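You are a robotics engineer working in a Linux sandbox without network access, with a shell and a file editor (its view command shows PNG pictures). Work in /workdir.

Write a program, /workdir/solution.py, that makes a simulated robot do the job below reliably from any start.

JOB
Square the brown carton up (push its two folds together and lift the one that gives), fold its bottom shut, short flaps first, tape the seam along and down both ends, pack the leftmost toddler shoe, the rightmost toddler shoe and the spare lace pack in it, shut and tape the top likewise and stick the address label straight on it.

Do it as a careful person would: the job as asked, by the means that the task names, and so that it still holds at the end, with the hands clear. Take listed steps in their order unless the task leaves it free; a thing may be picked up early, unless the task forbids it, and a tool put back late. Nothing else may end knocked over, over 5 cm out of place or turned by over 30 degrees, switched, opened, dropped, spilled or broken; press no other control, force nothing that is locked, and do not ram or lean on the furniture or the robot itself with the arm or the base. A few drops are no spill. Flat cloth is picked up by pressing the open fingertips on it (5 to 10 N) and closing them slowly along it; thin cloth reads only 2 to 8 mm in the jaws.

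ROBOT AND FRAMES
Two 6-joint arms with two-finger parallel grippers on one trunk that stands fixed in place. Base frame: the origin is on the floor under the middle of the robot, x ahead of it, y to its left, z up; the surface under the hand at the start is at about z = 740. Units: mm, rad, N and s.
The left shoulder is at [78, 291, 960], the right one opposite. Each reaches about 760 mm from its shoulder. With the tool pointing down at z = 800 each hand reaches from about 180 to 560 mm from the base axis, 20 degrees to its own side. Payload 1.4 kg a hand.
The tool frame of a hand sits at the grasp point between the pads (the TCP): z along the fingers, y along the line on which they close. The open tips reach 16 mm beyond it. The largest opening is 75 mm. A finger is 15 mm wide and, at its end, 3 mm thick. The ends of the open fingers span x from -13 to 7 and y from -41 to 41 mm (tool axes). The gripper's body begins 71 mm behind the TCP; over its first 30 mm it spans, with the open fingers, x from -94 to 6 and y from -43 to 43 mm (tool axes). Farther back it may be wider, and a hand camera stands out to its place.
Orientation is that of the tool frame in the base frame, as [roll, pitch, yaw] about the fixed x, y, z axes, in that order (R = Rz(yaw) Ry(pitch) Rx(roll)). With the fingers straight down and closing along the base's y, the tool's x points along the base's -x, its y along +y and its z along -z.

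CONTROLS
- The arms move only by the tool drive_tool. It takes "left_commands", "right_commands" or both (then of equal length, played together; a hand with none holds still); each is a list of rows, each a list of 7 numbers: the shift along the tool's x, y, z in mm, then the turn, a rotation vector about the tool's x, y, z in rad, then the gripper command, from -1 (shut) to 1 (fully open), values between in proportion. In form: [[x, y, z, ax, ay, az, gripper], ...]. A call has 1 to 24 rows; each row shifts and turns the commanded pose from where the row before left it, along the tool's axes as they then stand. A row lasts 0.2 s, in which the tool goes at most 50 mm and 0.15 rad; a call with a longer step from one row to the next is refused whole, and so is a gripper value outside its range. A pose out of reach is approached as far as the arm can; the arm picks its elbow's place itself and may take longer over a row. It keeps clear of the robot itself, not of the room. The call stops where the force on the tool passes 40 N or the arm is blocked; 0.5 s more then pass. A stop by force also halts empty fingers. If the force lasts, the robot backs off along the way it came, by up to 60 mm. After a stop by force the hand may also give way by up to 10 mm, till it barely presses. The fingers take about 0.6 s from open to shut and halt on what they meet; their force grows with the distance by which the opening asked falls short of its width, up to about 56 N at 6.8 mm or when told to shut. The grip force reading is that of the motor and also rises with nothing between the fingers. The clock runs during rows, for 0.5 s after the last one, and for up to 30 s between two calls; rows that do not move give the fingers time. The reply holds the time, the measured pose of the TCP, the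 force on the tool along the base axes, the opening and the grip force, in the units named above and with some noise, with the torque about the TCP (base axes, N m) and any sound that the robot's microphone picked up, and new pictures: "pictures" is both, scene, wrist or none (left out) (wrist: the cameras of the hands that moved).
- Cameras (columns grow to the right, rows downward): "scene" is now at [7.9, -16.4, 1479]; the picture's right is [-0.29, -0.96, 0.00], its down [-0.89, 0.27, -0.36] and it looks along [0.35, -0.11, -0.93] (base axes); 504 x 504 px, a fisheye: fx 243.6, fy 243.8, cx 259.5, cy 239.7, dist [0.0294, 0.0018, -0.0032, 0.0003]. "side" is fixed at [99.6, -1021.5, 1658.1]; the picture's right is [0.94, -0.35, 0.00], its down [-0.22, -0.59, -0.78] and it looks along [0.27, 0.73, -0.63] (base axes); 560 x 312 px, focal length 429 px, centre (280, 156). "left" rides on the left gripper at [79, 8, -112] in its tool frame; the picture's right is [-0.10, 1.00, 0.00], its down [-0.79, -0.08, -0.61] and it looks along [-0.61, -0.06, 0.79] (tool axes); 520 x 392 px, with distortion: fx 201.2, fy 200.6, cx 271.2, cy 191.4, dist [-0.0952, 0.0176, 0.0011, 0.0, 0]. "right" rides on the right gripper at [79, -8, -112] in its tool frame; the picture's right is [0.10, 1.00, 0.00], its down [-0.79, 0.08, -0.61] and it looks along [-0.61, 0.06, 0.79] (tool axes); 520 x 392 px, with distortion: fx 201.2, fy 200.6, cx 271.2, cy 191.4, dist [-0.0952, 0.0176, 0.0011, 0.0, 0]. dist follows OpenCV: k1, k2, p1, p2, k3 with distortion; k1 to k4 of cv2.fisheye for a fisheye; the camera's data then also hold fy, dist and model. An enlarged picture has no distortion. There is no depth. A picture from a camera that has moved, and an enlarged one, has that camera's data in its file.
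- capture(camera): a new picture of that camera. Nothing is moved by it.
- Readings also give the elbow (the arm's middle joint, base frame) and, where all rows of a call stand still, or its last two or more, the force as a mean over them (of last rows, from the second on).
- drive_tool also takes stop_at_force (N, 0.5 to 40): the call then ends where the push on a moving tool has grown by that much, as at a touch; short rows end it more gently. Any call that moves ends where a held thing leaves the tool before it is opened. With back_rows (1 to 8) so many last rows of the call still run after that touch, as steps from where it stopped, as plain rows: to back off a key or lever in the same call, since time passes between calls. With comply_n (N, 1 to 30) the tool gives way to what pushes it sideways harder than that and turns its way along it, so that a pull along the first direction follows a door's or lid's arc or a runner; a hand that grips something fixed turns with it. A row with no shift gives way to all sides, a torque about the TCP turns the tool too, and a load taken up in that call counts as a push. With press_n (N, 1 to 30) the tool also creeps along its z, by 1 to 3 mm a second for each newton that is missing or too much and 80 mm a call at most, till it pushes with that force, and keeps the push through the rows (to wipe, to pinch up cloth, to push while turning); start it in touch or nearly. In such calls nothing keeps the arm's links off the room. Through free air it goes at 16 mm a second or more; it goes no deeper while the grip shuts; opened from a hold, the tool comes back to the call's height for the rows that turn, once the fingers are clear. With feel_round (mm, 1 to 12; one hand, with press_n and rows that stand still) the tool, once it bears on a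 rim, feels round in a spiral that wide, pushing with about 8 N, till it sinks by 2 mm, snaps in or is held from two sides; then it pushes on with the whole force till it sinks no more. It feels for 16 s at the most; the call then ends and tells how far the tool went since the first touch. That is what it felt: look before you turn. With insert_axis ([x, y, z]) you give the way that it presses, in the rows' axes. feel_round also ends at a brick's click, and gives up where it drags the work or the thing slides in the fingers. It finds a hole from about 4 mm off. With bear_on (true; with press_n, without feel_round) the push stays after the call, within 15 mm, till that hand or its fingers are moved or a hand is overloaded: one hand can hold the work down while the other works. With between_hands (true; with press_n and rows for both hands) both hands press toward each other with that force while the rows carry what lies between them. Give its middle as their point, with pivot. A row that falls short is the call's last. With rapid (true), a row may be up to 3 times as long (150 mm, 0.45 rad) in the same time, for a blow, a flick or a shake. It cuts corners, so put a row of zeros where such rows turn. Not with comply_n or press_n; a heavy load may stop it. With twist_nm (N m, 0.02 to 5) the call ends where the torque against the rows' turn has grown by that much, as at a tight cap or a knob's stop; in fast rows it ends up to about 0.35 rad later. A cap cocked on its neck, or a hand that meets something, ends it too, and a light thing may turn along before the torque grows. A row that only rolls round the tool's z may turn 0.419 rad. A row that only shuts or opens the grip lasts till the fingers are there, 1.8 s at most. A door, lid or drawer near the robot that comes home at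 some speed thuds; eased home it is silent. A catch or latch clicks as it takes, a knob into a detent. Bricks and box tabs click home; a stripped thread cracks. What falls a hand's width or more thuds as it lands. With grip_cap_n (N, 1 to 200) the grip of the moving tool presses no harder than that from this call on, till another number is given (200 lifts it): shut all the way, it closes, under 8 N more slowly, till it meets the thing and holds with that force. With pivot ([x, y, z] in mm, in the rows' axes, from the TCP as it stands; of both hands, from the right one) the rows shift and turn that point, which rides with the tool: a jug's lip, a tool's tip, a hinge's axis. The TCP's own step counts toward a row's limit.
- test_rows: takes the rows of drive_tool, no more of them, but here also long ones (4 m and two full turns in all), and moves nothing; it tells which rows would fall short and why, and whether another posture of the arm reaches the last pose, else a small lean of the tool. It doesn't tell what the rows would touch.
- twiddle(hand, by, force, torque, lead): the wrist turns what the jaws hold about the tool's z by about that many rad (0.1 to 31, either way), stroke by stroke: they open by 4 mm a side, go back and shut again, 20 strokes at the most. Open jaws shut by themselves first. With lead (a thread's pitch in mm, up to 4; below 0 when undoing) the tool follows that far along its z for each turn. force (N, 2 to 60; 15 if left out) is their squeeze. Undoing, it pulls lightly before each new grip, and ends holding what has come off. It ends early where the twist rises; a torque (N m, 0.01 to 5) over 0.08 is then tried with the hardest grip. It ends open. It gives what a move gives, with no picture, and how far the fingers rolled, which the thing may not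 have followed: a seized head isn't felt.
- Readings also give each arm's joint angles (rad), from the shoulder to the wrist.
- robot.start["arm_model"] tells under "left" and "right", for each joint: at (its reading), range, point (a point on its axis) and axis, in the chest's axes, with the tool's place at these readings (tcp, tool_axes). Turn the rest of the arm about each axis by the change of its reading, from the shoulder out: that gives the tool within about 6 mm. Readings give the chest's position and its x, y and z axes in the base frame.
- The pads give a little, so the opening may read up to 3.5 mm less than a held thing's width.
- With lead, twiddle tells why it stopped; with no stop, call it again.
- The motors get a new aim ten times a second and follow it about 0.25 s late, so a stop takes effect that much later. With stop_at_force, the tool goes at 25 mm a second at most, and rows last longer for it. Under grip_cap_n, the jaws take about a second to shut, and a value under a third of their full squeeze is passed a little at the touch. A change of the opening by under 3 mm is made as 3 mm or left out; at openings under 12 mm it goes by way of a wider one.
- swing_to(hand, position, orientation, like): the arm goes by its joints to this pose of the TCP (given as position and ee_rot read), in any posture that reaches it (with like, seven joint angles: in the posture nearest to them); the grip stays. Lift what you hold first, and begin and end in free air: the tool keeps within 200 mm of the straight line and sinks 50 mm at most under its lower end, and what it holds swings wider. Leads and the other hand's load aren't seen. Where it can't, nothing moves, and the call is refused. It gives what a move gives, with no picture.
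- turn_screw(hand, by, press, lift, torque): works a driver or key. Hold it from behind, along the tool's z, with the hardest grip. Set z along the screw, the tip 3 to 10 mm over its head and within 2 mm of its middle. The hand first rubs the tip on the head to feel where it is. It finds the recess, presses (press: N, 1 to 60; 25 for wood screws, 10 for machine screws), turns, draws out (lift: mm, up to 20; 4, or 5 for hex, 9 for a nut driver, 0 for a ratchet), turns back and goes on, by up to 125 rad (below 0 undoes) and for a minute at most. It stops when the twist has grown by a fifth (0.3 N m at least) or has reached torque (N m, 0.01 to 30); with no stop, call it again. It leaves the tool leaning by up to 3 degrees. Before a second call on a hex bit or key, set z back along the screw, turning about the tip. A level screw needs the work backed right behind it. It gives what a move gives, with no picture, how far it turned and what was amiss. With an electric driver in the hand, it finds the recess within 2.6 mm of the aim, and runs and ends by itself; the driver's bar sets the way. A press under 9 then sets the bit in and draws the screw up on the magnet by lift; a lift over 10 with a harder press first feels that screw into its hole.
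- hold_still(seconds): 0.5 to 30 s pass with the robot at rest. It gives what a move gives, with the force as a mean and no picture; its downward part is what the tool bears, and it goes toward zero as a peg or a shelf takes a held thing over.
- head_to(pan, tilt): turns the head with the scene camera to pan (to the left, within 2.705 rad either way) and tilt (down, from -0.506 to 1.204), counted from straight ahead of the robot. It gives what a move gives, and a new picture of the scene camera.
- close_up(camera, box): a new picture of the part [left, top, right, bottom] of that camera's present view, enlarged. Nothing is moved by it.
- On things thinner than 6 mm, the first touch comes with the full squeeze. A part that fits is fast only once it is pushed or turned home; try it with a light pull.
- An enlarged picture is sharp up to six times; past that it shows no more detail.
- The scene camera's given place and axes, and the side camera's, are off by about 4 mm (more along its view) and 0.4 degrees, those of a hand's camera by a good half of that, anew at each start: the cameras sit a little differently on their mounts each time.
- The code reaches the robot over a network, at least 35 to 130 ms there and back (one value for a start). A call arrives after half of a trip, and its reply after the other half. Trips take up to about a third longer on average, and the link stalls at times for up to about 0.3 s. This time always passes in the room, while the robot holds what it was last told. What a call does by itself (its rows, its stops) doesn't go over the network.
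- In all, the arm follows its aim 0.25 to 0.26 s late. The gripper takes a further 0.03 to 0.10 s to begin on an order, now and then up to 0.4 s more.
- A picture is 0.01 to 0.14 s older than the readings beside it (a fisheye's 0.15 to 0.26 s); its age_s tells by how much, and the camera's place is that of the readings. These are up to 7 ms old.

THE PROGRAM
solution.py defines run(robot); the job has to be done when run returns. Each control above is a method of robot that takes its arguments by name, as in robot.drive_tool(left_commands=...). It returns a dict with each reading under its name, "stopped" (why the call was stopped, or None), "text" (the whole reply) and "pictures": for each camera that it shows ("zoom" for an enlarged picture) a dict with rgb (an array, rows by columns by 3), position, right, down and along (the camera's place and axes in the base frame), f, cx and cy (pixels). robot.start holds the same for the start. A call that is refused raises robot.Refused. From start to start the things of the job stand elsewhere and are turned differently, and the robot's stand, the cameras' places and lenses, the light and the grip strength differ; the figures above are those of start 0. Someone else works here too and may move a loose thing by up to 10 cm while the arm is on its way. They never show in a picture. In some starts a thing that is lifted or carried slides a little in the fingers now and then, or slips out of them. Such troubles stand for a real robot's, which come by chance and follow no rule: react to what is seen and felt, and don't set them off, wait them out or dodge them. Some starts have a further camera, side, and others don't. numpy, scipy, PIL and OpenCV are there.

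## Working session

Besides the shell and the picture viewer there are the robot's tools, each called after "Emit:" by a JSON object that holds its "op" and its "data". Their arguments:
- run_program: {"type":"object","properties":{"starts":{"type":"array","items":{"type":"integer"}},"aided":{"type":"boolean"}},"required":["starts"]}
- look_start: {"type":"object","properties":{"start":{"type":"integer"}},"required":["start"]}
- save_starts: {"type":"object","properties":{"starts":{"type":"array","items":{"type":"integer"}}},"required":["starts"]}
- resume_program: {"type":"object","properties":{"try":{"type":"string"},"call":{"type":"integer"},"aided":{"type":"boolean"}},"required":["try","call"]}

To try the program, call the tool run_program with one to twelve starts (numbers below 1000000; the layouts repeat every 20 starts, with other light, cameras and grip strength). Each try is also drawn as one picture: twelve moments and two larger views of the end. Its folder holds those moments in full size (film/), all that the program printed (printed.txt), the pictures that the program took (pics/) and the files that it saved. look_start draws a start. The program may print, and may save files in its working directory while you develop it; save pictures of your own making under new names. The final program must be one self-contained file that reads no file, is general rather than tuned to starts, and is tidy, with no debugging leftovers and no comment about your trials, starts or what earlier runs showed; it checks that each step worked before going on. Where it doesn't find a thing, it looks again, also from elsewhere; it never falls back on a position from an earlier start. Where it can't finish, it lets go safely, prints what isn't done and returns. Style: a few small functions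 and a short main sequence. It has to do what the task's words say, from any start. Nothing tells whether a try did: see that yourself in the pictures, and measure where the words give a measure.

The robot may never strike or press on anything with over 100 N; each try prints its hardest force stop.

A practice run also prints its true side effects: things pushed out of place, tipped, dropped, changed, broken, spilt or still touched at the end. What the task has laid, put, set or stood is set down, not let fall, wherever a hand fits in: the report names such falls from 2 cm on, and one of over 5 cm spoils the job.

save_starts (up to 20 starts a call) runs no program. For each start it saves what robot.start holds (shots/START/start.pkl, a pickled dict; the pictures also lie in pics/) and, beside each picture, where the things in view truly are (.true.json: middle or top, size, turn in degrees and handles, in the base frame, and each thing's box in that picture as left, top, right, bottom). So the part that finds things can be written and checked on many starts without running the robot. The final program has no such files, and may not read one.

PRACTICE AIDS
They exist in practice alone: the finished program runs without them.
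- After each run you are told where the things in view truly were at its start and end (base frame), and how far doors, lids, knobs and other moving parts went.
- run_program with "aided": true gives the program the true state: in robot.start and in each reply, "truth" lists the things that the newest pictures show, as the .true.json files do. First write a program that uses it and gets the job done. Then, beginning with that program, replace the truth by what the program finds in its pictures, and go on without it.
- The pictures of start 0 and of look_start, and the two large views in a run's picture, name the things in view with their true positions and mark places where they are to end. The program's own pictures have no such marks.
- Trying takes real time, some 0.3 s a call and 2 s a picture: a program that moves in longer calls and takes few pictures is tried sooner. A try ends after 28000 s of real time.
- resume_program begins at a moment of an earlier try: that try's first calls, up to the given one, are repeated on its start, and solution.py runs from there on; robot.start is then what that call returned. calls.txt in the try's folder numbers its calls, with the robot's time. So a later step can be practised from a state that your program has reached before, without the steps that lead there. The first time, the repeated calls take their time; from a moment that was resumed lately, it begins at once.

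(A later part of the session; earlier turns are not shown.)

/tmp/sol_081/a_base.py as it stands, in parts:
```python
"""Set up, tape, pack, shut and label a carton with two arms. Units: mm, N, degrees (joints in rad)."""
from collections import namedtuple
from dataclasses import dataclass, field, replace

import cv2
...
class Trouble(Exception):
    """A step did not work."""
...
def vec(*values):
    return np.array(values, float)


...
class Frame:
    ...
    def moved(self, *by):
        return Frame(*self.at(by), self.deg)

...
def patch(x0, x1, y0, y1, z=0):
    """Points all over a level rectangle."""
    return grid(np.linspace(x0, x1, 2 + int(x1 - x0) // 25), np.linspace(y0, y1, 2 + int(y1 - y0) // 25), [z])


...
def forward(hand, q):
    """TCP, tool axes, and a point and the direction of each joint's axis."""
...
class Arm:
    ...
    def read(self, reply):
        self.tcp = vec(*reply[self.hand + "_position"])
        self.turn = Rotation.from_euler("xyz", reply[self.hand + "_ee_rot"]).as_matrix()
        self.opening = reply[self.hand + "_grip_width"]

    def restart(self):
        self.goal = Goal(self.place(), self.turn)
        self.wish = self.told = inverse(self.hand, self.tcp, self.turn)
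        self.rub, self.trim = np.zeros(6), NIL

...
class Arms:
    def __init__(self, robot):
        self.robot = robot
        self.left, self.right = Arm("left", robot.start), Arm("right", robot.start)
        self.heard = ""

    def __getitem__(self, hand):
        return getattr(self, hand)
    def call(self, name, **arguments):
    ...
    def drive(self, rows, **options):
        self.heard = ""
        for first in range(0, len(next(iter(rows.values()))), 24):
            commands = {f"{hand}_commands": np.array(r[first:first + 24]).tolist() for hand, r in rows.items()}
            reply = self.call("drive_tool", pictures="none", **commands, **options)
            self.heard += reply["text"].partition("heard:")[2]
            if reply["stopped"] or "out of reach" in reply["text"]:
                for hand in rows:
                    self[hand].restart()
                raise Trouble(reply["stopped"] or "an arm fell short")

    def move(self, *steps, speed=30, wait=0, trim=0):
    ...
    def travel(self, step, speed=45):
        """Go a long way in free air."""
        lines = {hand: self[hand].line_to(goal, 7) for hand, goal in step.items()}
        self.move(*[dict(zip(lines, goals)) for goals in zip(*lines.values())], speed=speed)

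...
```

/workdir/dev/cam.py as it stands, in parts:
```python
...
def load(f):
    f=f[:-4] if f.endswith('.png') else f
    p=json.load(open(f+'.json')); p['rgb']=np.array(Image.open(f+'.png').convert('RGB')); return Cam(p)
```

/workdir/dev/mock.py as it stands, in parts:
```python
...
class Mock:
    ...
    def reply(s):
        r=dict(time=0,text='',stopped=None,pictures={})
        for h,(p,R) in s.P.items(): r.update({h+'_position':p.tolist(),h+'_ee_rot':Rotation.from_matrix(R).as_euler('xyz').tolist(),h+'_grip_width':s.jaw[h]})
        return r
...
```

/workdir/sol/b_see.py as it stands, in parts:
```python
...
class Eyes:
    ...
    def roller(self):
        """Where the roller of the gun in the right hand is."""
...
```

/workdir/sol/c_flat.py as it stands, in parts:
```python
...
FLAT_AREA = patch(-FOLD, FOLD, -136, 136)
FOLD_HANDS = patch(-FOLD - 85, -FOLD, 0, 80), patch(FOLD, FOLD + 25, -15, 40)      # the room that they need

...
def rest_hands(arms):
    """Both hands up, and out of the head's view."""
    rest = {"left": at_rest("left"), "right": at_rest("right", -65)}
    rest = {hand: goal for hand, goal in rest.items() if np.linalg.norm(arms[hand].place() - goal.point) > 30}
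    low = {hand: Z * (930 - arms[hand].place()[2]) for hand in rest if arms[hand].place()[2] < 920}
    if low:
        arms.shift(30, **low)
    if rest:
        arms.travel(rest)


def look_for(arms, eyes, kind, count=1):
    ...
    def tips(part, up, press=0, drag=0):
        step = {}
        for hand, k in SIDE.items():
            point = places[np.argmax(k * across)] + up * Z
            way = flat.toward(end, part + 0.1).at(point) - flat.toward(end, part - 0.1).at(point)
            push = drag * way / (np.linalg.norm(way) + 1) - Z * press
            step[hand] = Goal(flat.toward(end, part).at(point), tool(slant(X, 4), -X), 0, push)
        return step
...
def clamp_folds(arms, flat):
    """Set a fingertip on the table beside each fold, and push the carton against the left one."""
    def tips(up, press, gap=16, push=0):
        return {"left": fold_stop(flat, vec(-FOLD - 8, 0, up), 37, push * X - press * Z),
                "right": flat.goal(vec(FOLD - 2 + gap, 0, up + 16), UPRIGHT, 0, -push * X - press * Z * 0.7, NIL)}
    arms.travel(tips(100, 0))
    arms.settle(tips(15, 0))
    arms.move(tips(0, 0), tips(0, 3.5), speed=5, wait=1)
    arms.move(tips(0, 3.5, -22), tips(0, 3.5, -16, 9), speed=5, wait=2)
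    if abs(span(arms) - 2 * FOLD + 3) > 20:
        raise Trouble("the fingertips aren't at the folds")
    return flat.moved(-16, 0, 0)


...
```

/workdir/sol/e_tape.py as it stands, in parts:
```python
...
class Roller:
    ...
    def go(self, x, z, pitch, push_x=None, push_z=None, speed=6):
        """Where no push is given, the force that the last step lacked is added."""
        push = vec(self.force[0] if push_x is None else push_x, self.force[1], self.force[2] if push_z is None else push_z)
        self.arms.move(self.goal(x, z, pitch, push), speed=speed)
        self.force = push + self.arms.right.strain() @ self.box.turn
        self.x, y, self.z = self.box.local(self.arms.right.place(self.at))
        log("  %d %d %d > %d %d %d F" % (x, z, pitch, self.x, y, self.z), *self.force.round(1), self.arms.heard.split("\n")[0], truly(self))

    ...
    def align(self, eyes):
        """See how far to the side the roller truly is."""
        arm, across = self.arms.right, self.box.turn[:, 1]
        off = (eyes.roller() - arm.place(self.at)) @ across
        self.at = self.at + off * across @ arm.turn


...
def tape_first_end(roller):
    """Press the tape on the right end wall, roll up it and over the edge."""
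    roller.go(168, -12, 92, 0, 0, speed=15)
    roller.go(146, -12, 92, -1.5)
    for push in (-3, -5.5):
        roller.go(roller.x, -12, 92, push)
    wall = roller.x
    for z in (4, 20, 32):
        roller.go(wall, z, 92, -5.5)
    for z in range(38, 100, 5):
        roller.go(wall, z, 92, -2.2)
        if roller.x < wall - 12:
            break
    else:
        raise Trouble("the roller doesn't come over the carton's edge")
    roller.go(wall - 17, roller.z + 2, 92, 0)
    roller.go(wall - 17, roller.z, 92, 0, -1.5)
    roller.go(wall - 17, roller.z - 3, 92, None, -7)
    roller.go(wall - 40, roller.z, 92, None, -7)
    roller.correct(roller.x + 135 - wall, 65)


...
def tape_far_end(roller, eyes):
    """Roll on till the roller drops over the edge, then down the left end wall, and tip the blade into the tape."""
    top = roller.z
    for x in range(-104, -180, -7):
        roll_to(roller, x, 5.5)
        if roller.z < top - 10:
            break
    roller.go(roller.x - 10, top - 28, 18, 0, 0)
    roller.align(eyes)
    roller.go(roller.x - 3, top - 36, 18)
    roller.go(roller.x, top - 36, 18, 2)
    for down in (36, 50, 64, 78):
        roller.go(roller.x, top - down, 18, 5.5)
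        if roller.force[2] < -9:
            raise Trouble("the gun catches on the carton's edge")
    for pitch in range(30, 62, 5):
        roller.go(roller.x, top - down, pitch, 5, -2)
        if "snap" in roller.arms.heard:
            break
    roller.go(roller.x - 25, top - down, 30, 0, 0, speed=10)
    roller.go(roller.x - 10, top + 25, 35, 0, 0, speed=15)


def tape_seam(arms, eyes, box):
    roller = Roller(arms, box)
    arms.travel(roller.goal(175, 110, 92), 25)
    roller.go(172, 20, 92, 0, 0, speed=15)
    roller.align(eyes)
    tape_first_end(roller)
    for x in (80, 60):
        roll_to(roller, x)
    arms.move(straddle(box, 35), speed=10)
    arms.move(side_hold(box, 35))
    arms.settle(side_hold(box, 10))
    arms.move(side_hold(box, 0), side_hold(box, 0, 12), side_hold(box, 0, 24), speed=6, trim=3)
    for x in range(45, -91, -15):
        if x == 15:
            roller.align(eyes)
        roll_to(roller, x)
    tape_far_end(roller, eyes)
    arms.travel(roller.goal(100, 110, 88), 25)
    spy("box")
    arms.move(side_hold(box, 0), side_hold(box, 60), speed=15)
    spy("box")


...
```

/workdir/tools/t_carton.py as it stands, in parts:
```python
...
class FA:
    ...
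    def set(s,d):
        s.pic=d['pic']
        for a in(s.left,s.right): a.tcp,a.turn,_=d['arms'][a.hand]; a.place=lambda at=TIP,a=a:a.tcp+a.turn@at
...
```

```bash
cd /workdir; grep -h "^   !" runs/*/printed.txt | grep -v "heard" | sed 's/^   ! [0-9]* //' | cut -c1-170 | sed 's/[0-9.]\+/N/g' | sort | uniq -c | sort -rn | head -20; grep -h "out of reach" runs/08*/printed.txt | head; cat tools/t_gun.py; cat tools/t_roller.py; cat dev/mock.py; cat tools/t_box.py
```

```text
     18    ! ['right hand out of reach, approached as far as the arm can: row N (row N: the arm would meet the other arm; short by N mm and N rad)']
     12    ! ['stops so far: N']
      5    ! ['right hand out of reach, approached as far as the arm can: row N (row N: joint N at its end (N is at the shoulder); short by N mm and N rad)']
      5    ! ["right hand out of reach, approached as far as the arm can: row N (row N: the arm would meet the robot's body; short by N mm and N rad)"]
      3 stops so far: N, the hardest at N N stopped in row N (right hand): the force on the tool passed its limit at N N (the readings are from after the st
      2    ! ["stopped in row N (right hand): the force on the tool changed by as much as was asked; the commanded pose now lies on the row's line, as far along as the tool got"]
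      2    ! ["stopped in row N (left hand): the force on the tool changed by as much as was asked; the commanded pose now lies on the row's line, as far along as the tool got"]
      1 the left forearm leant on something, up to N N stops so far: N stopped in row N (left hand): the arm was blocked; the commanded pose is now the meas
      1 the left forearm leant on something, up to N N
      1 stops so far: N, the hardest at N N stopped in row N (left hand): the force on the tool passed its limit at N N (the readings are from after the sto
      1 stops so far: N, the hardest at N N stopped in row N (left hand): the force on the tool passed its limit at N N (the readings are from after the st
      1 stops so far: N stopped in row N (right hand): the arm was blocked; the commanded pose is now the measured one
      1 stops so far: N stopped in row N (left hand): the arm was blocked; the commanded pose is now the measured one
      1 right hand out of reach, approached as far as the arm can: row N (row N: the arm would meet the robot's body; short by N mm and N rad)
      1 right hand out of reach, approached as far as the arm can: row N (row N: the arm would meet the other arm; short by N mm and N rad) the left for
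      1 right hand out of reach, approached as far as the arm can: row N (row N: the arm would meet the other arm; short by N mm and N rad)
      1 left hand out of reach, approached as far as the arm can: row N (row N: the arm would meet the robot's body; short by N mm and N rad)
      1 left hand out of reach, approached as far as the arm can: row N (row N: the arm would meet the other arm; short by N mm and N rad) stops so f
      1 left hand out of reach, approached as far as the arm can: row N (row N: the arm would meet the other arm; short by N mm and N rad)
      1 left hand out of reach, approached as far as the arm can: row N (row N: the arm can't take that pose from this posture; short by N mm and N rad)
   ! 239 right hand out of reach, approached as far as the arm can: row 3 (row 3: the arm would meet the other arm; short by 6.0 mm and 0.017 rad)
   ! 206 right hand out of reach, approached as far as the arm can: row 4 (row 4: the arm would meet the other arm; short by 5.0 mm and 0.017 rad) the left for
   ! 193 right hand out of reach, approached as far as the arm can: row 10 (row 10: the arm would meet the other arm; short by 3.0 mm and 0.017 rad) heard: sna
   ! 54 left hand out of reach, approached as far as the arm can: row 1 (row 1: the arm can't take that pose from this posture; short by 0.0 mm and 0.052 rad)
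import sys; sys.path[:0]=['/workdir/dev','/workdir/tools']
from t_carton import *
ims=[]
for f in sorted(glob.glob('/workdir/runs/'+sys.argv[1])):
    d=pickle.load(open(f,'rb'))
    if d['pic']['rgb'].shape[0]!=392: continue
    A=FA(os.path.dirname(f)); e=Eyes(A); A.set(d); g=[t for t in d['truth'] if 'gun' in t['name']][0]; G=Frame(*g['centre'][:2],740,g['yaw']); print(g)
    if abs(wrap(G.deg-d['F'][3]))>90: G=Frame(*G.origin,G.deg+180)
    p=e.peek('right',G.origin); tcp=A.right.tcp
    sh=lambda *x:[tcp+Rotation.from_rotvec(x[3:]).inv().apply(G.at(q)-tcp-x[:3]) for q in GUN.shape]
    x,m=p.fit(like_red,sh,np.zeros(6),vec(8,8,8,.08,.08,.08),trust=30); x,m=p.fit(like_red,sh,x,vec(8,8,8,.08,.08,.08),trust=10)
    print('tcp in gun',G.local(tcp),'err',x[:3]@G.turn,np.degrees(x[3:])@G.turn,m)
    ims+=[draw(d['pic']['rgb'],p,sh(*x)),draw(d['pic']['rgb'],p,[Frame(*d['F']).at(q) for q in GUN.shape])]
sheet(ims,range(99),4,.6)
import sys; sys.path[:0]=['/workdir/dev','/workdir/tools']
from t_carton import *
ims=[];N=[]; fits={}
_f=Picture.fit
def fit(s,looks,shape,*a,**k):
    r=_f(s,looks,shape,*a,**k); fits['s']=shape(*r[0]); fits['e']=r[0]; fits['ev']=s.judge(looks); return r
Picture.fit=fit
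for run in sorted(glob.glob('/workdir/runs/'+sys.argv[1])):
    fs=sorted(glob.glob(run+'/d_*roller*'))
    if not fs: continue
    A=FA(run); e=Eyes(A); o=[]
    for f in fs:
        d=pickle.load(open(f,'rb')); A.set(d); r=e.roller(); G=A.right.turn@GUN_GRASP.T; p=last['p']; n=A.right.place(in_hand(ROLLER))
        o+=['off %3.0f err %3.0f'%((d['p']-n)@G[:,2],(r-d['p'])@G[:,2])]
        im=d['pic']['rgb'].copy()
        if len(sys.argv)>2: im[...,2]=np.where(fits['ev']>0,160,im[...,2])
        im=draw(im,p,fits['s']); cv2.line(im,*[p.pixels(d['p']+k*G[:,2]).astype(int).tolist() for k in(-25,25)],(255,255,255)); u,v=p.pixels(A.right.place(in_hand(vec(40,-20,0)))).astype(int)
        ims.append(np.pad(im,((200,200),(200,200),(0,0)))[v+50:v+350,u+70:u+330]); N.append(run[14:17]+run[-2:]+o[-1])
    print(run[14:],' | '.join(o))
sheet(ims[:15],N,5,1)
"ideal robot: records every Goal passed to Arm.aim and checks sphere clearances"
from harness import *
import col
NEED=np.full(64,30.); NEED[55:60]=(40,45,65,65,55)
class Refused(Exception): pass
class Mock:
    Refused=Refused
    def __init__(s):
        s.P={h:(vec(295,157*k,1000),HANGING.copy()) for h,k in SIDE.items()}; s.jaw={h:75. for h in SIDE}; s.n=0; s.rows=0; s.log=[]; s.start=s.reply()
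    def reply(s):
        r=dict(time=0,text='',stopped=None,pictures={})
        for h,(p,R) in s.P.items(): r.update({h+'_position':p.tolist(),h+'_ee_rot':Rotation.from_matrix(R).as_euler('xyz').tolist(),h+'_grip_width':s.jaw[h]})
        return r
    def head_to(s,**k): return s.reply()
    def drive_tool(s,pictures=None,**k):
        s.n+=1; C={h:k[h+'_commands'] for h in SIDE if h+'_commands' in k}; n=len(next(iter(C.values()))); s.rows+=n
        for i in range(n):
            for h,c in C.items():
                r=np.array(c[i]); p,R=s.P[h]; assert np.linalg.norm(r[:3])<=50 and np.linalg.norm(r[3:6])<=.15 and abs(r[6])<=1,r
                s.P[h]=(p+R@r[:3],R@Rotation.from_rotvec(r[3:6]).as_matrix()); s.jaw[h]=(r[6]+1)*37.5
            s.log.append((s.n,dict(s.P),dict(s.jaw)))
        return s.reply()
def balls(h,p,R,o):
    B=col.balls(o); P=p+B[:,:3]@R.T; J=forward(h,inverse(h,p,R))[2]; t=np.linspace(0,1,6)[:,None]
    return np.r_[P,J[1]+(J[2]-J[1])*t,J[2]+(J[3]-J[2])*t,[(J[3]+J[4])/2]],np.r_[B[:,3],[42]*6,[40]*6,35]
def stiff():
    "goals land exactly"
    S.STIFFNESS[:]=1e9; S.FRICTION[:]=0; Arm.learn=lambda *a,**k:None
def report(m,boxes=(),tag='',quiet=False):
    W={}
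    def low(k,v,n):
        if v<W.get(k,(999,))[0]: W[k]=(v,n)
    for n,P,J in m.log:
        B={h:balls(h,*P[h],J[h]) for h in SIDE}; L=B['left']
        low('hands',col.apart((L[0],L[1]+NEED[-len(L[1]):]),B['right']),n)
        for h in SIDE:
            q=inverse(h,*P[h]); low('q'+h[0],100*min((q-LOW).min(),(HIGH-q).min()),n)
            low('mast',col.apart(B[h],col.MAST)-35,n); low('plate',col.gap((B[h][0][:-13],B[h][1][:-13]),col.PLATE),n)
            for name,p,sz in boxes: low(name,col.gap(B[h],(vec(*p[:2],740+sz[2]/2),spin(Z,p[2]),np.array(sz)/2)),n)
    if not quiet: print(tag,' '.join('%s %d@%d'%(k,*v) for k,v in W.items() if v[0]<25),'| calls',m.n,'rows',m.rows)
    m.log=[]; return W
def gunballs(p,R):
    G=R@GUN_GRASP.T; return col.gun_spheres(p+R@in_hand(ROLLER),G)
def wedge(Sp,p):
    "gap to the leaning leaflet"
    L=Frame(*p[:2],740,p[2]).local(Sp[0]); n=unit(vec(0,-265,150)); d=np.maximum.reduce([(L-vec(0,-96,0))@n,abs(L[:,0])-210,L[:,2]-265]); return (d-Sp[1]).min()
def report(m,boxes=(),tag='',gun=False,box=None,lim=20):
    W={}
    def low(k,v,n):
        if v<W.get(k,(999,))[0]: W[k]=(v,n-m.log[0][0])
    for n,P,J in m.log:
        B={h:balls(h,*P[h],J[h]) for h in SIDE}; L=B['left']
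        low('hands',col.apart((L[0],L[1]+NEED[-len(L[1]):]),B['right']),n)
        for h in SIDE: q=inverse(h,*P[h]); low('q'+h[0],100*min((q-LOW).min(),(HIGH-q).min())+13.5,n)
        if gun: B['gun']=gunballs(*P['right']); low('gun-left',col.apart(L,B['gun']),n); low('gun-table',(B['gun'][0][:,2]-B['gun'][1]).min()-740,n)
        for h,Sp in B.items():
            low('mast',col.apart(Sp,col.MAST)-35,n); low('plate',col.gap(Sp if h=='gun' else (Sp[0][:-13],Sp[1][:-13]),col.PLATE),n)
            for name,p,sz in boxes: low(h[0]+'-'+name,wedge(Sp,p) if name=='leaflet' else col.gap(Sp,(vec(*p[:2],740+sz[2]/2),spin(Z,p[2]),np.array(sz)/2)),n)
    print(tag,' '.join('%s %d@%d'%(k,*v) for k,v in W.items() if v[0]<lim))
    m.log=[]; return W
import sys; sys.path.insert(0,'/workdir/dev')
from mock import *
_p=S.posture; worst={}
def post(h,g,*a):
    q=_p(h,g,*a); worst[h]=max(worst.get(h,0),round(np.degrees(np.linalg.norm(turn_between(g.turn,forward(h,q)[1]))))); return q
S.posture=post
stiff(); S.print=lambda *a,**k:None; Arm.strain=lambda s:NIL; Arms.grip=lambda s,h,j,m=0:4
for k in map(int,sys.argv[2:]):
    m=Mock(); arms=Arms(m); e=TruthEyes(None); e.layout(k); e.carton=lambda f=0:e.box; e.expect=lambda *a:0; rest_hands(arms); T=things(k); m.log=[]
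    for i in map(int,sys.argv[1].split(',')):
        name,fn,*a=STEPS[i]; e.box=station(e,ON_BOTTOM if "top" in name else ON_END if "its bottom" in name else ON_FLAPS)
        try: worst.clear(); fn(arms,e,*a); report(m,T,'%d %s '%(k,show(e.box))+name+str({h[0]:v for h,v in worst.items() if v>4}),lim=15)
        except Trouble as x: print('   ',name,x)
```

```bash
cd /workdir; cat runs/085_start43/log.txt | cut -c1-130; echo; head -30 runs/085_start46/log.txt | cut -c1-130
```

```text
  172 20 92 > 173 1 26 F 0.1 0.6 -1.3  
  168 -12 92 > 170 2 -7 F -0.0 0.5 -0.8  
  146 -12 92 > 144 0 -14 F -1.5 0.2 -0.3  
  144 -12 92 > 143 0 -13 F -3.0 0.3 -0.1  
  143 -12 92 > 141 -1 -13 F -5.4 0.4 0.1  
  141 4 92 > 141 0 2 F -5.5 -0.4 0.7  rip 
  141 20 92 > 141 0 20 F -5.5 -0.6 0.7  rip 
  141 32 92 > 141 0 31 F -5.5 -1.2 1.0  rip 
  141 38 92 > 144 0 40 F -2.3 -0.7 0.4  
  141 43 92 > 143 0 43 F -2.3 -0.5 0.3  
  141 48 92 > 137 -1 49 F -1.9 0.2 -0.5  
  141 53 92 > 136 0 50 F -1.9 0.0 -0.1  
  141 58 92 > 135 -2 56 F -1.9 0.5 -0.1  
  141 63 92 > 132 -1 62 F -1.6 0.6 -0.2  
  141 68 92 > 124 0 65 F -1.0 -0.5 0.3  
  124 67 92 > 126 0 69 F -0.1 -0.1 -0.3  
  124 69 92 > 125 -1 66 F -0.1 -0.2 -0.8  
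  124 63 92 > 120 -5 54 F -0.2 0.3 -5.6  rip 
  101 54 92 > 104 0 54 F -0.4 0.0 -6.8  
  80 65 90 > 83 0 64 F -0.6 -0.4 -7.6  
  60 64 88 > 60 0 64 F -0.7 -0.5 -8.0  
  45 64 82 > 45 0 65 F -0.8 -0.5 -8.0  
  30 65 77 > 30 0 65 F -0.8 -0.6 -8.0  rip 
  15 65 72 > 17 -1 66 F -0.9 0.3 -8.6  
  0 66 67 > 0 1 67 F -1.1 -0.5 -7.4  
  -15 67 61 > -16 0 67 F -1.0 -0.6 -8.0  
  -30 67 55 > -28 0 67 F -1.4 -1.2 -7.6  
  -45 67 49 > -43 0 67 F -2.3 -2.4 -7.1  snap, rip 
  -60 67 43 > -58 0 67 F -2.8 -2.9 -7.7  
  -75 67 36 > -72 -2 67 F -2.9 -2.6 -8.1  rip 
  -90 67 30 > -87 -1 67 F -3.1 -2.5 -7.9  rip 
  -104 67 24 > -104 0 67 F -3.0 -2.3 -5.7  
  -111 67 22 > -112 0 67 F -2.5 -1.9 -5.7  rip 
  -118 67 22 > -116 0 68 F -3.0 -2.4 -5.3  
  -125 68 22 > -142 2 47 F -0.7 -1.4 -2.5  
  -152 39 18 > -144 -6 40 F -1.2 -1.3 0.2  
  -147 31 18 > -148 0 32 F -1.2 -1.4 -0.0  
  -148 31 18 > -138 -6 32 F 0.4 -1.5 0.2  
  -138 31 18 > -135 -6 33 F 6.8 0.7 -0.8  rip 
  -135 17 18 > -137 1 21 F 6.2 1.0 -1.8  
  -137 3 18 > -137 3 4 F 4.8 -0.0 -1.8  rip 
  -137 -10 18 > -137 2 -9 F 4.8 -1.0 -1.7  
  -137 -10 30 > -136 1 -11 F 3.7 -2.6 -1.0  
  -136 -10 35 > -135 -2 -13 F 4.7 -2.7 -1.3  
  -135 -10 40 > -134 -3 -14 F 5.0 -2.4 -1.4  
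  -134 -10 45 > -133 -5 -16 F 5.5 -1.2 -1.7  
  -133 -10 50 > -137 1 -10 F 5.4 -1.2 -2.1  
  -137 -10 55 > -140 5 -5 F 5.0 -1.9 -2.2  
  -140 -10 60 > -143 7 -2 F 5.2 -2.0 -3.0  
  -168 -10 30 > -158 -8 -11 F -1.0 -1.4 0.4  
  -168 92 35 > -161 -3 92 F -1.2 -1.9 0.4  

  172 20 92 > 169 0 26 F 0.3 0.9 -1.8  
  168 -12 92 > 168 4 -6 F 0.2 -0.0 -0.7  
  146 -12 92 > 127 -2 -16 F -0.2 -1.0 0.3  
  127 -12 92 > 124 -3 -14 F -3.0 -0.1 0.3  
  124 -12 92 > 122 -1 -13 F -5.4 0.2 0.4  rip 
  122 4 92 > 121 -1 0 F -5.6 0.3 1.1  rip 
  122 20 92 > 122 1 20 F -5.5 -0.4 1.4  rip 
  122 32 92 > 122 1 32 F -5.4 -0.9 1.4  
  122 38 92 > 117 1 45 F -1.7 -0.0 -0.8  rip 
  122 43 92 > 115 0 46 F -1.7 0.1 -1.8  
  122 48 92 > 114 0 47 F -1.7 -0.4 -1.7  
  122 53 92 > 113 -2 48 F -1.7 -0.6 -0.9  
  122 58 92 > 109 -5 53 F -1.6 0.4 -0.7  
  105 55 92 > 104 0 54 F 0.1 -0.2 -0.2  
  105 54 92 > 107 1 53 F -0.1 -1.2 -0.8  
  105 50 92 > 122 -11 21 F -2.5 -2.5 0.9  
  82 21 92 > 120 -15 -1 F -6.7 -2.4 0.1  rip 
  80 65 90 > 114 -12 44 F -13.1 -5.5 0.4  
```

```bash
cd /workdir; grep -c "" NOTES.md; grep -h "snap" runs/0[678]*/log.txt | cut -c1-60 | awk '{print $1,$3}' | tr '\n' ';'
```

```text
86
-120 50;-45 49;
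```

```bash
cd /workdir; python - <<'E'
import re
def sub(f,a,b,n=1):
    s=open(f).read(); assert s.count(a)>=1,(f,a); open(f,'w').write(s.replace(a,b))
A='sol/a_base.py'
sub(A,'from collections import namedtuple\nfrom dataclasses import dataclass, field, replace\n','import re\nfrom collections import namedtuple\n')
sub(A,'''        self.opening = reply[self.hand + "_grip_width"]
''','''        self.opening, self.joints = reply[self.hand + "_grip_width"], reply[self.hand + "_joint angles"]
''')
sub(A,'''        self.heard = ""

    def __getitem__''','''        self.heard, self.astray = "", set()

    def __getitem__''')
sub(A,'''            if reply["stopped"] or "out of reach" in reply["text"]:
                for hand in rows:
                    self[hand].restart()
                raise Trouble(reply["stopped"] or "an arm fell short")
''','''            short = [float(mm) for mm in re.findall(r"short by ([\\d.]+) mm", reply["text"])]
            if reply["stopped"] or short:
                self.astray |= rows.keys()
            if reply["stopped"] or sum(short) > 12:
                for hand in rows:
                    self[hand].restart()
                raise Trouble(reply["stopped"] or "an arm fell short")

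    def regain(self):
        """Rows count from the last command, so an arm that fell short of one is given it anew."""
        while self.astray:
            arm = self[self.astray.pop()]
            tcp, turn = forward(arm.hand, arm.told)[:2]
            self.call("swing_to", hand=arm.hand, position=tcp.tolist(), like=list(arm.joints),
                      orientation=Rotation.from_matrix(turn).as_euler("xyz").tolist())
''')
C='sol/c_flat.py'
sub(C,'''        arms.travel(rest)
''','''        arms.travel(rest)
    arms.regain()
''')
sub(C,'patch(-FOLD - 85, -FOLD, 0, 80), patch(FOLD, FOLD + 25, -15, 40)','patch(-FOLD - 92, -FOLD, 0, 80), patch(FOLD, FOLD + 34, -15, 40)')
sub(C,'gap=16, push=0','gap=25, push=0'); sub(C,'vec(-FOLD - 8, 0, up)','vec(-FOLD - 15, 0, up)')
sub(C,'tips(0, 3.5, -22), tips(0, 3.5, -16, 9)','tips(0, 3.5, -29), tips(0, 3.5, -23, 9)'); sub(C,'flat.moved(-16, 0, 0)','flat.moved(-23, 0, 0)')
T='sol/e_tape.py'
sub(T,'''    roller.go(wall - 17, roller.z + 2, 92, 0)
    roller.go(wall - 17, roller.z, 92, 0, -1.5)
    roller.go(wall - 17, roller.z - 3, 92, None, -7)
    roller.go(wall - 40, roller.z, 92, None, -7)
''','''    over = roller.z + 4
    for inside in (21, 30):
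        roller.go(wall - inside, over, 92, 0, 0)
        roller.go(wall - inside, over - 4, 92, None, -1.5)
        roller.go(wall - inside, roller.z - 3, 92, None, -7)
        if roller.x < wall - 12:
            break
        roller.go(wall + 4, over + 6, 92, 0, 0)
    roller.go(wall - 40, roller.z, 92, None, -7)
''')
sub(T,'''        if x == 15:
            roller.align(eyes)
''','')
sub(T,'''    roller.align(eyes)
    roller.go(roller.x - 3''','''    roller.go(roller.x - 3''')
E
python - <<'E'
import pickle
d=pickle.load(open('/workdir/looks/0.pkl','rb')); print(d['start'].keys())
E
cat tools/t_carton.py | head -40; ls runs | tail -14; cat runs/085_start43/printed.txt | cut -c1-150 | tail -42
```

```text
dict_keys(['stopped', 'text', 'time', 'left_position', 'left_ee_rot', 'left_ft_force', 'left_ft_torque', 'left_grip_width', 'left_finger_force', 'left_joint angles', 'left_elbow', 'right_position', 'right_ee_rot', 'right_ft_force', 'right_ft_torque', 'right_grip_width', 'right_finger_force', 'right_joint angles', 'right_elbow', 'chest position', 'chest axes', 'head pan, tilt', 'truth', 'pictures', 'arm_model'])
import sys,time; sys.path[:0]=['/workdir/dev','/workdir/tools']
from harness import *
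from dv import sheet
from PIL import Image
def loadpic(f):
    p=json.load(open(f[:-4]+'.json')); p['rgb']=np.array(Image.open(f).convert('RGB')); return p
class FA:
    def __init__(s,run):
        s.left,s.right=[types.SimpleNamespace(hand=h) for h in SIDE]; s.set(pickle.load(open(sorted(glob.glob(run+'/d_*'))[0],'rb')))
        s.pic=loadpic([f for f in sorted(glob.glob(run+'/pics/*_scene.png')) if '/000' not in f][0])
    def set(s,d):
        s.pic=d['pic']
        for a in(s.left,s.right): a.tcp,a.turn,_=d['arms'][a.hand]; a.place=lambda at=TIP,a=a:a.tcp+a.turn@at
    def __getitem__(s,h): return getattr(s,h)
    def call(s,n,**k): return dict(pictures={c:s.pic for c in('scene','zoom','left','right')})
def draw(rgb,p,shape):
    im=rgb.copy()
    for part in shape: cv2.polylines(im,[cv2.convexHull(p.pixels(part).round().astype('int32'))],True,(0,255,0))
    return im
last={}
S.seen=lambda n,p,F,s,m:last.update(p=p,F=F,s=s,m=m)
if __name__=='__main__':
  ims=[];N=[]
  for run in sorted(glob.glob('/workdir/runs/'+sys.argv[1])):
    fs=sorted(glob.glob(run+'/d_*box*'))
    if not fs: continue
    A=FA(run); e=Eyes(A); print(run[14:],e.error*[1,1,1,57,57,57])
    for f in fs:
        d=pickle.load(open(f,'rb')); A.set(d); z=min((ON_SIDE,ON_FLAPS,ON_BOTTOM),key=lambda z:abs(z-d['c'][2])); T=Frame(*d['c'][:2],z,wrap(bearing(d['a'])+55,180)-55)
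        now={t['name']:t.get('now') for t in d['truth']}; fl=[now.get('brown carton %s bottom flap'%n) for n in('left','right','back','front')]
        g=T.moved(40,-30,0); g=Frame(*g.origin,g.deg+8); t0=time.time(); e.carton(g,[0 if x is None else 45*round(x/45) for x in fl]); F=last['F']
        print(f[-11:-8],T.local(F.origin)[:2],'%.1f'%(F.deg-T.deg),'sh %.0f/%.0f'%(F.shear,np.degrees(np.arcsin(d['a']@d['b']))),F.flaps.round(),fl,'%.2f %.1fs'%(last['m'],time.time()-t0))
        ims.append(draw(d['pic']['rgb'],last['p'],F.at(carton_shape(z,F.shear,F.flaps)))); N.append(f[-11:-8])
  sheet(ims[:12],N,4,.6)
082_start28
082_start35
082_start40
083_start35
083_start37
083_start40
084_start22
084_start23
084_start26
084_start40
085_start42
085_start43
085_start46
085_start60
   box (414,-150,876,-48) th88 bb-7 lb111
    > (412,-152,876,-46) th89 bb-7 lb91 rb100
    > (421,-156,884,-47) th89 bb-7 bt4 fb16 lb157 rb148
== 4fold_right_flap: call 107 t215
   box (414,-151,876,-48) th89 fb4 lb93 rb83
   box (418,-148,877,-45) th88 fb4 lb93 rb83
   box (415,-152,877,-47) th89 fb4 lb93 rb83
    > (411,-150,878,-47) th92 bb83 fb4 lb93 rb89
    > (413,-150,876,-47) th91 bb46 fb4 lb93 rb86
== 5roll_flap: call 125 t252
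   box (413,-150,876,-47) th91 fb4 lb93 rb86
   box (412,-148,877,-45) th92 bb46 lb93 rb85
   box (416,-148,877,-47) th92 bb46 lb93 rb85
    > (422,-153,876,-48) th90 bb44 fb83 lb93 rb89
    > (422,-153,876,-48) th90 bb44 fb45 lb93 rb87
== 6roll_flap: call 142 t286
   box (422,-153,876,-48) th90 fb45 lb93
   r tape gun err [6. 5. 3.] 
    > (420,-154,876,-48) th90 bb83 fb90 lb93 rb90
   roller off 1 err 4 m0.67
   roller off 8 err 9 m0.66
   ! 199 heard: snap, rip
   roller off 3 err 1 m0.71
   ! 224 heard: snap
    > (420,-155,876,-48) th90 bb90 fb90 lb93 rb91
    > (408,-135,905,-48) th90 bb90 fb90 lb93
    > (408,-135,905,-47) th90 bb90 fb90 lb93
   box (392,-110,876,-46) th90 bb90 fb90 lb92
   tape #########################....................###########################################
== 7tape: call 239 t454
    > c [351. -94. 864.] phi 90 b 0
    > c [351. -94. 864.] phi 90 b 0
   box (351,-93,864,0) th90 fb90 ERR [-3.  1.] -38
   tape 0.0
== 8turn_on_end: call 256 t489
   box (351,-93,864,0) th90 fb90 ERR [-4.  1.] -38
    > c [ 431. -118.  864.] phi 90 b 0
    > c [ 471. -186.  864.] phi 90 b 0
   box (479,-215,864,0) th90 fb90 lb91 ERR [-6. 20.] -71
   tape 0.0
TROUBLE the carton hasn't swung round
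    > (479,-215,864,0) th90 fb90 lb91
```

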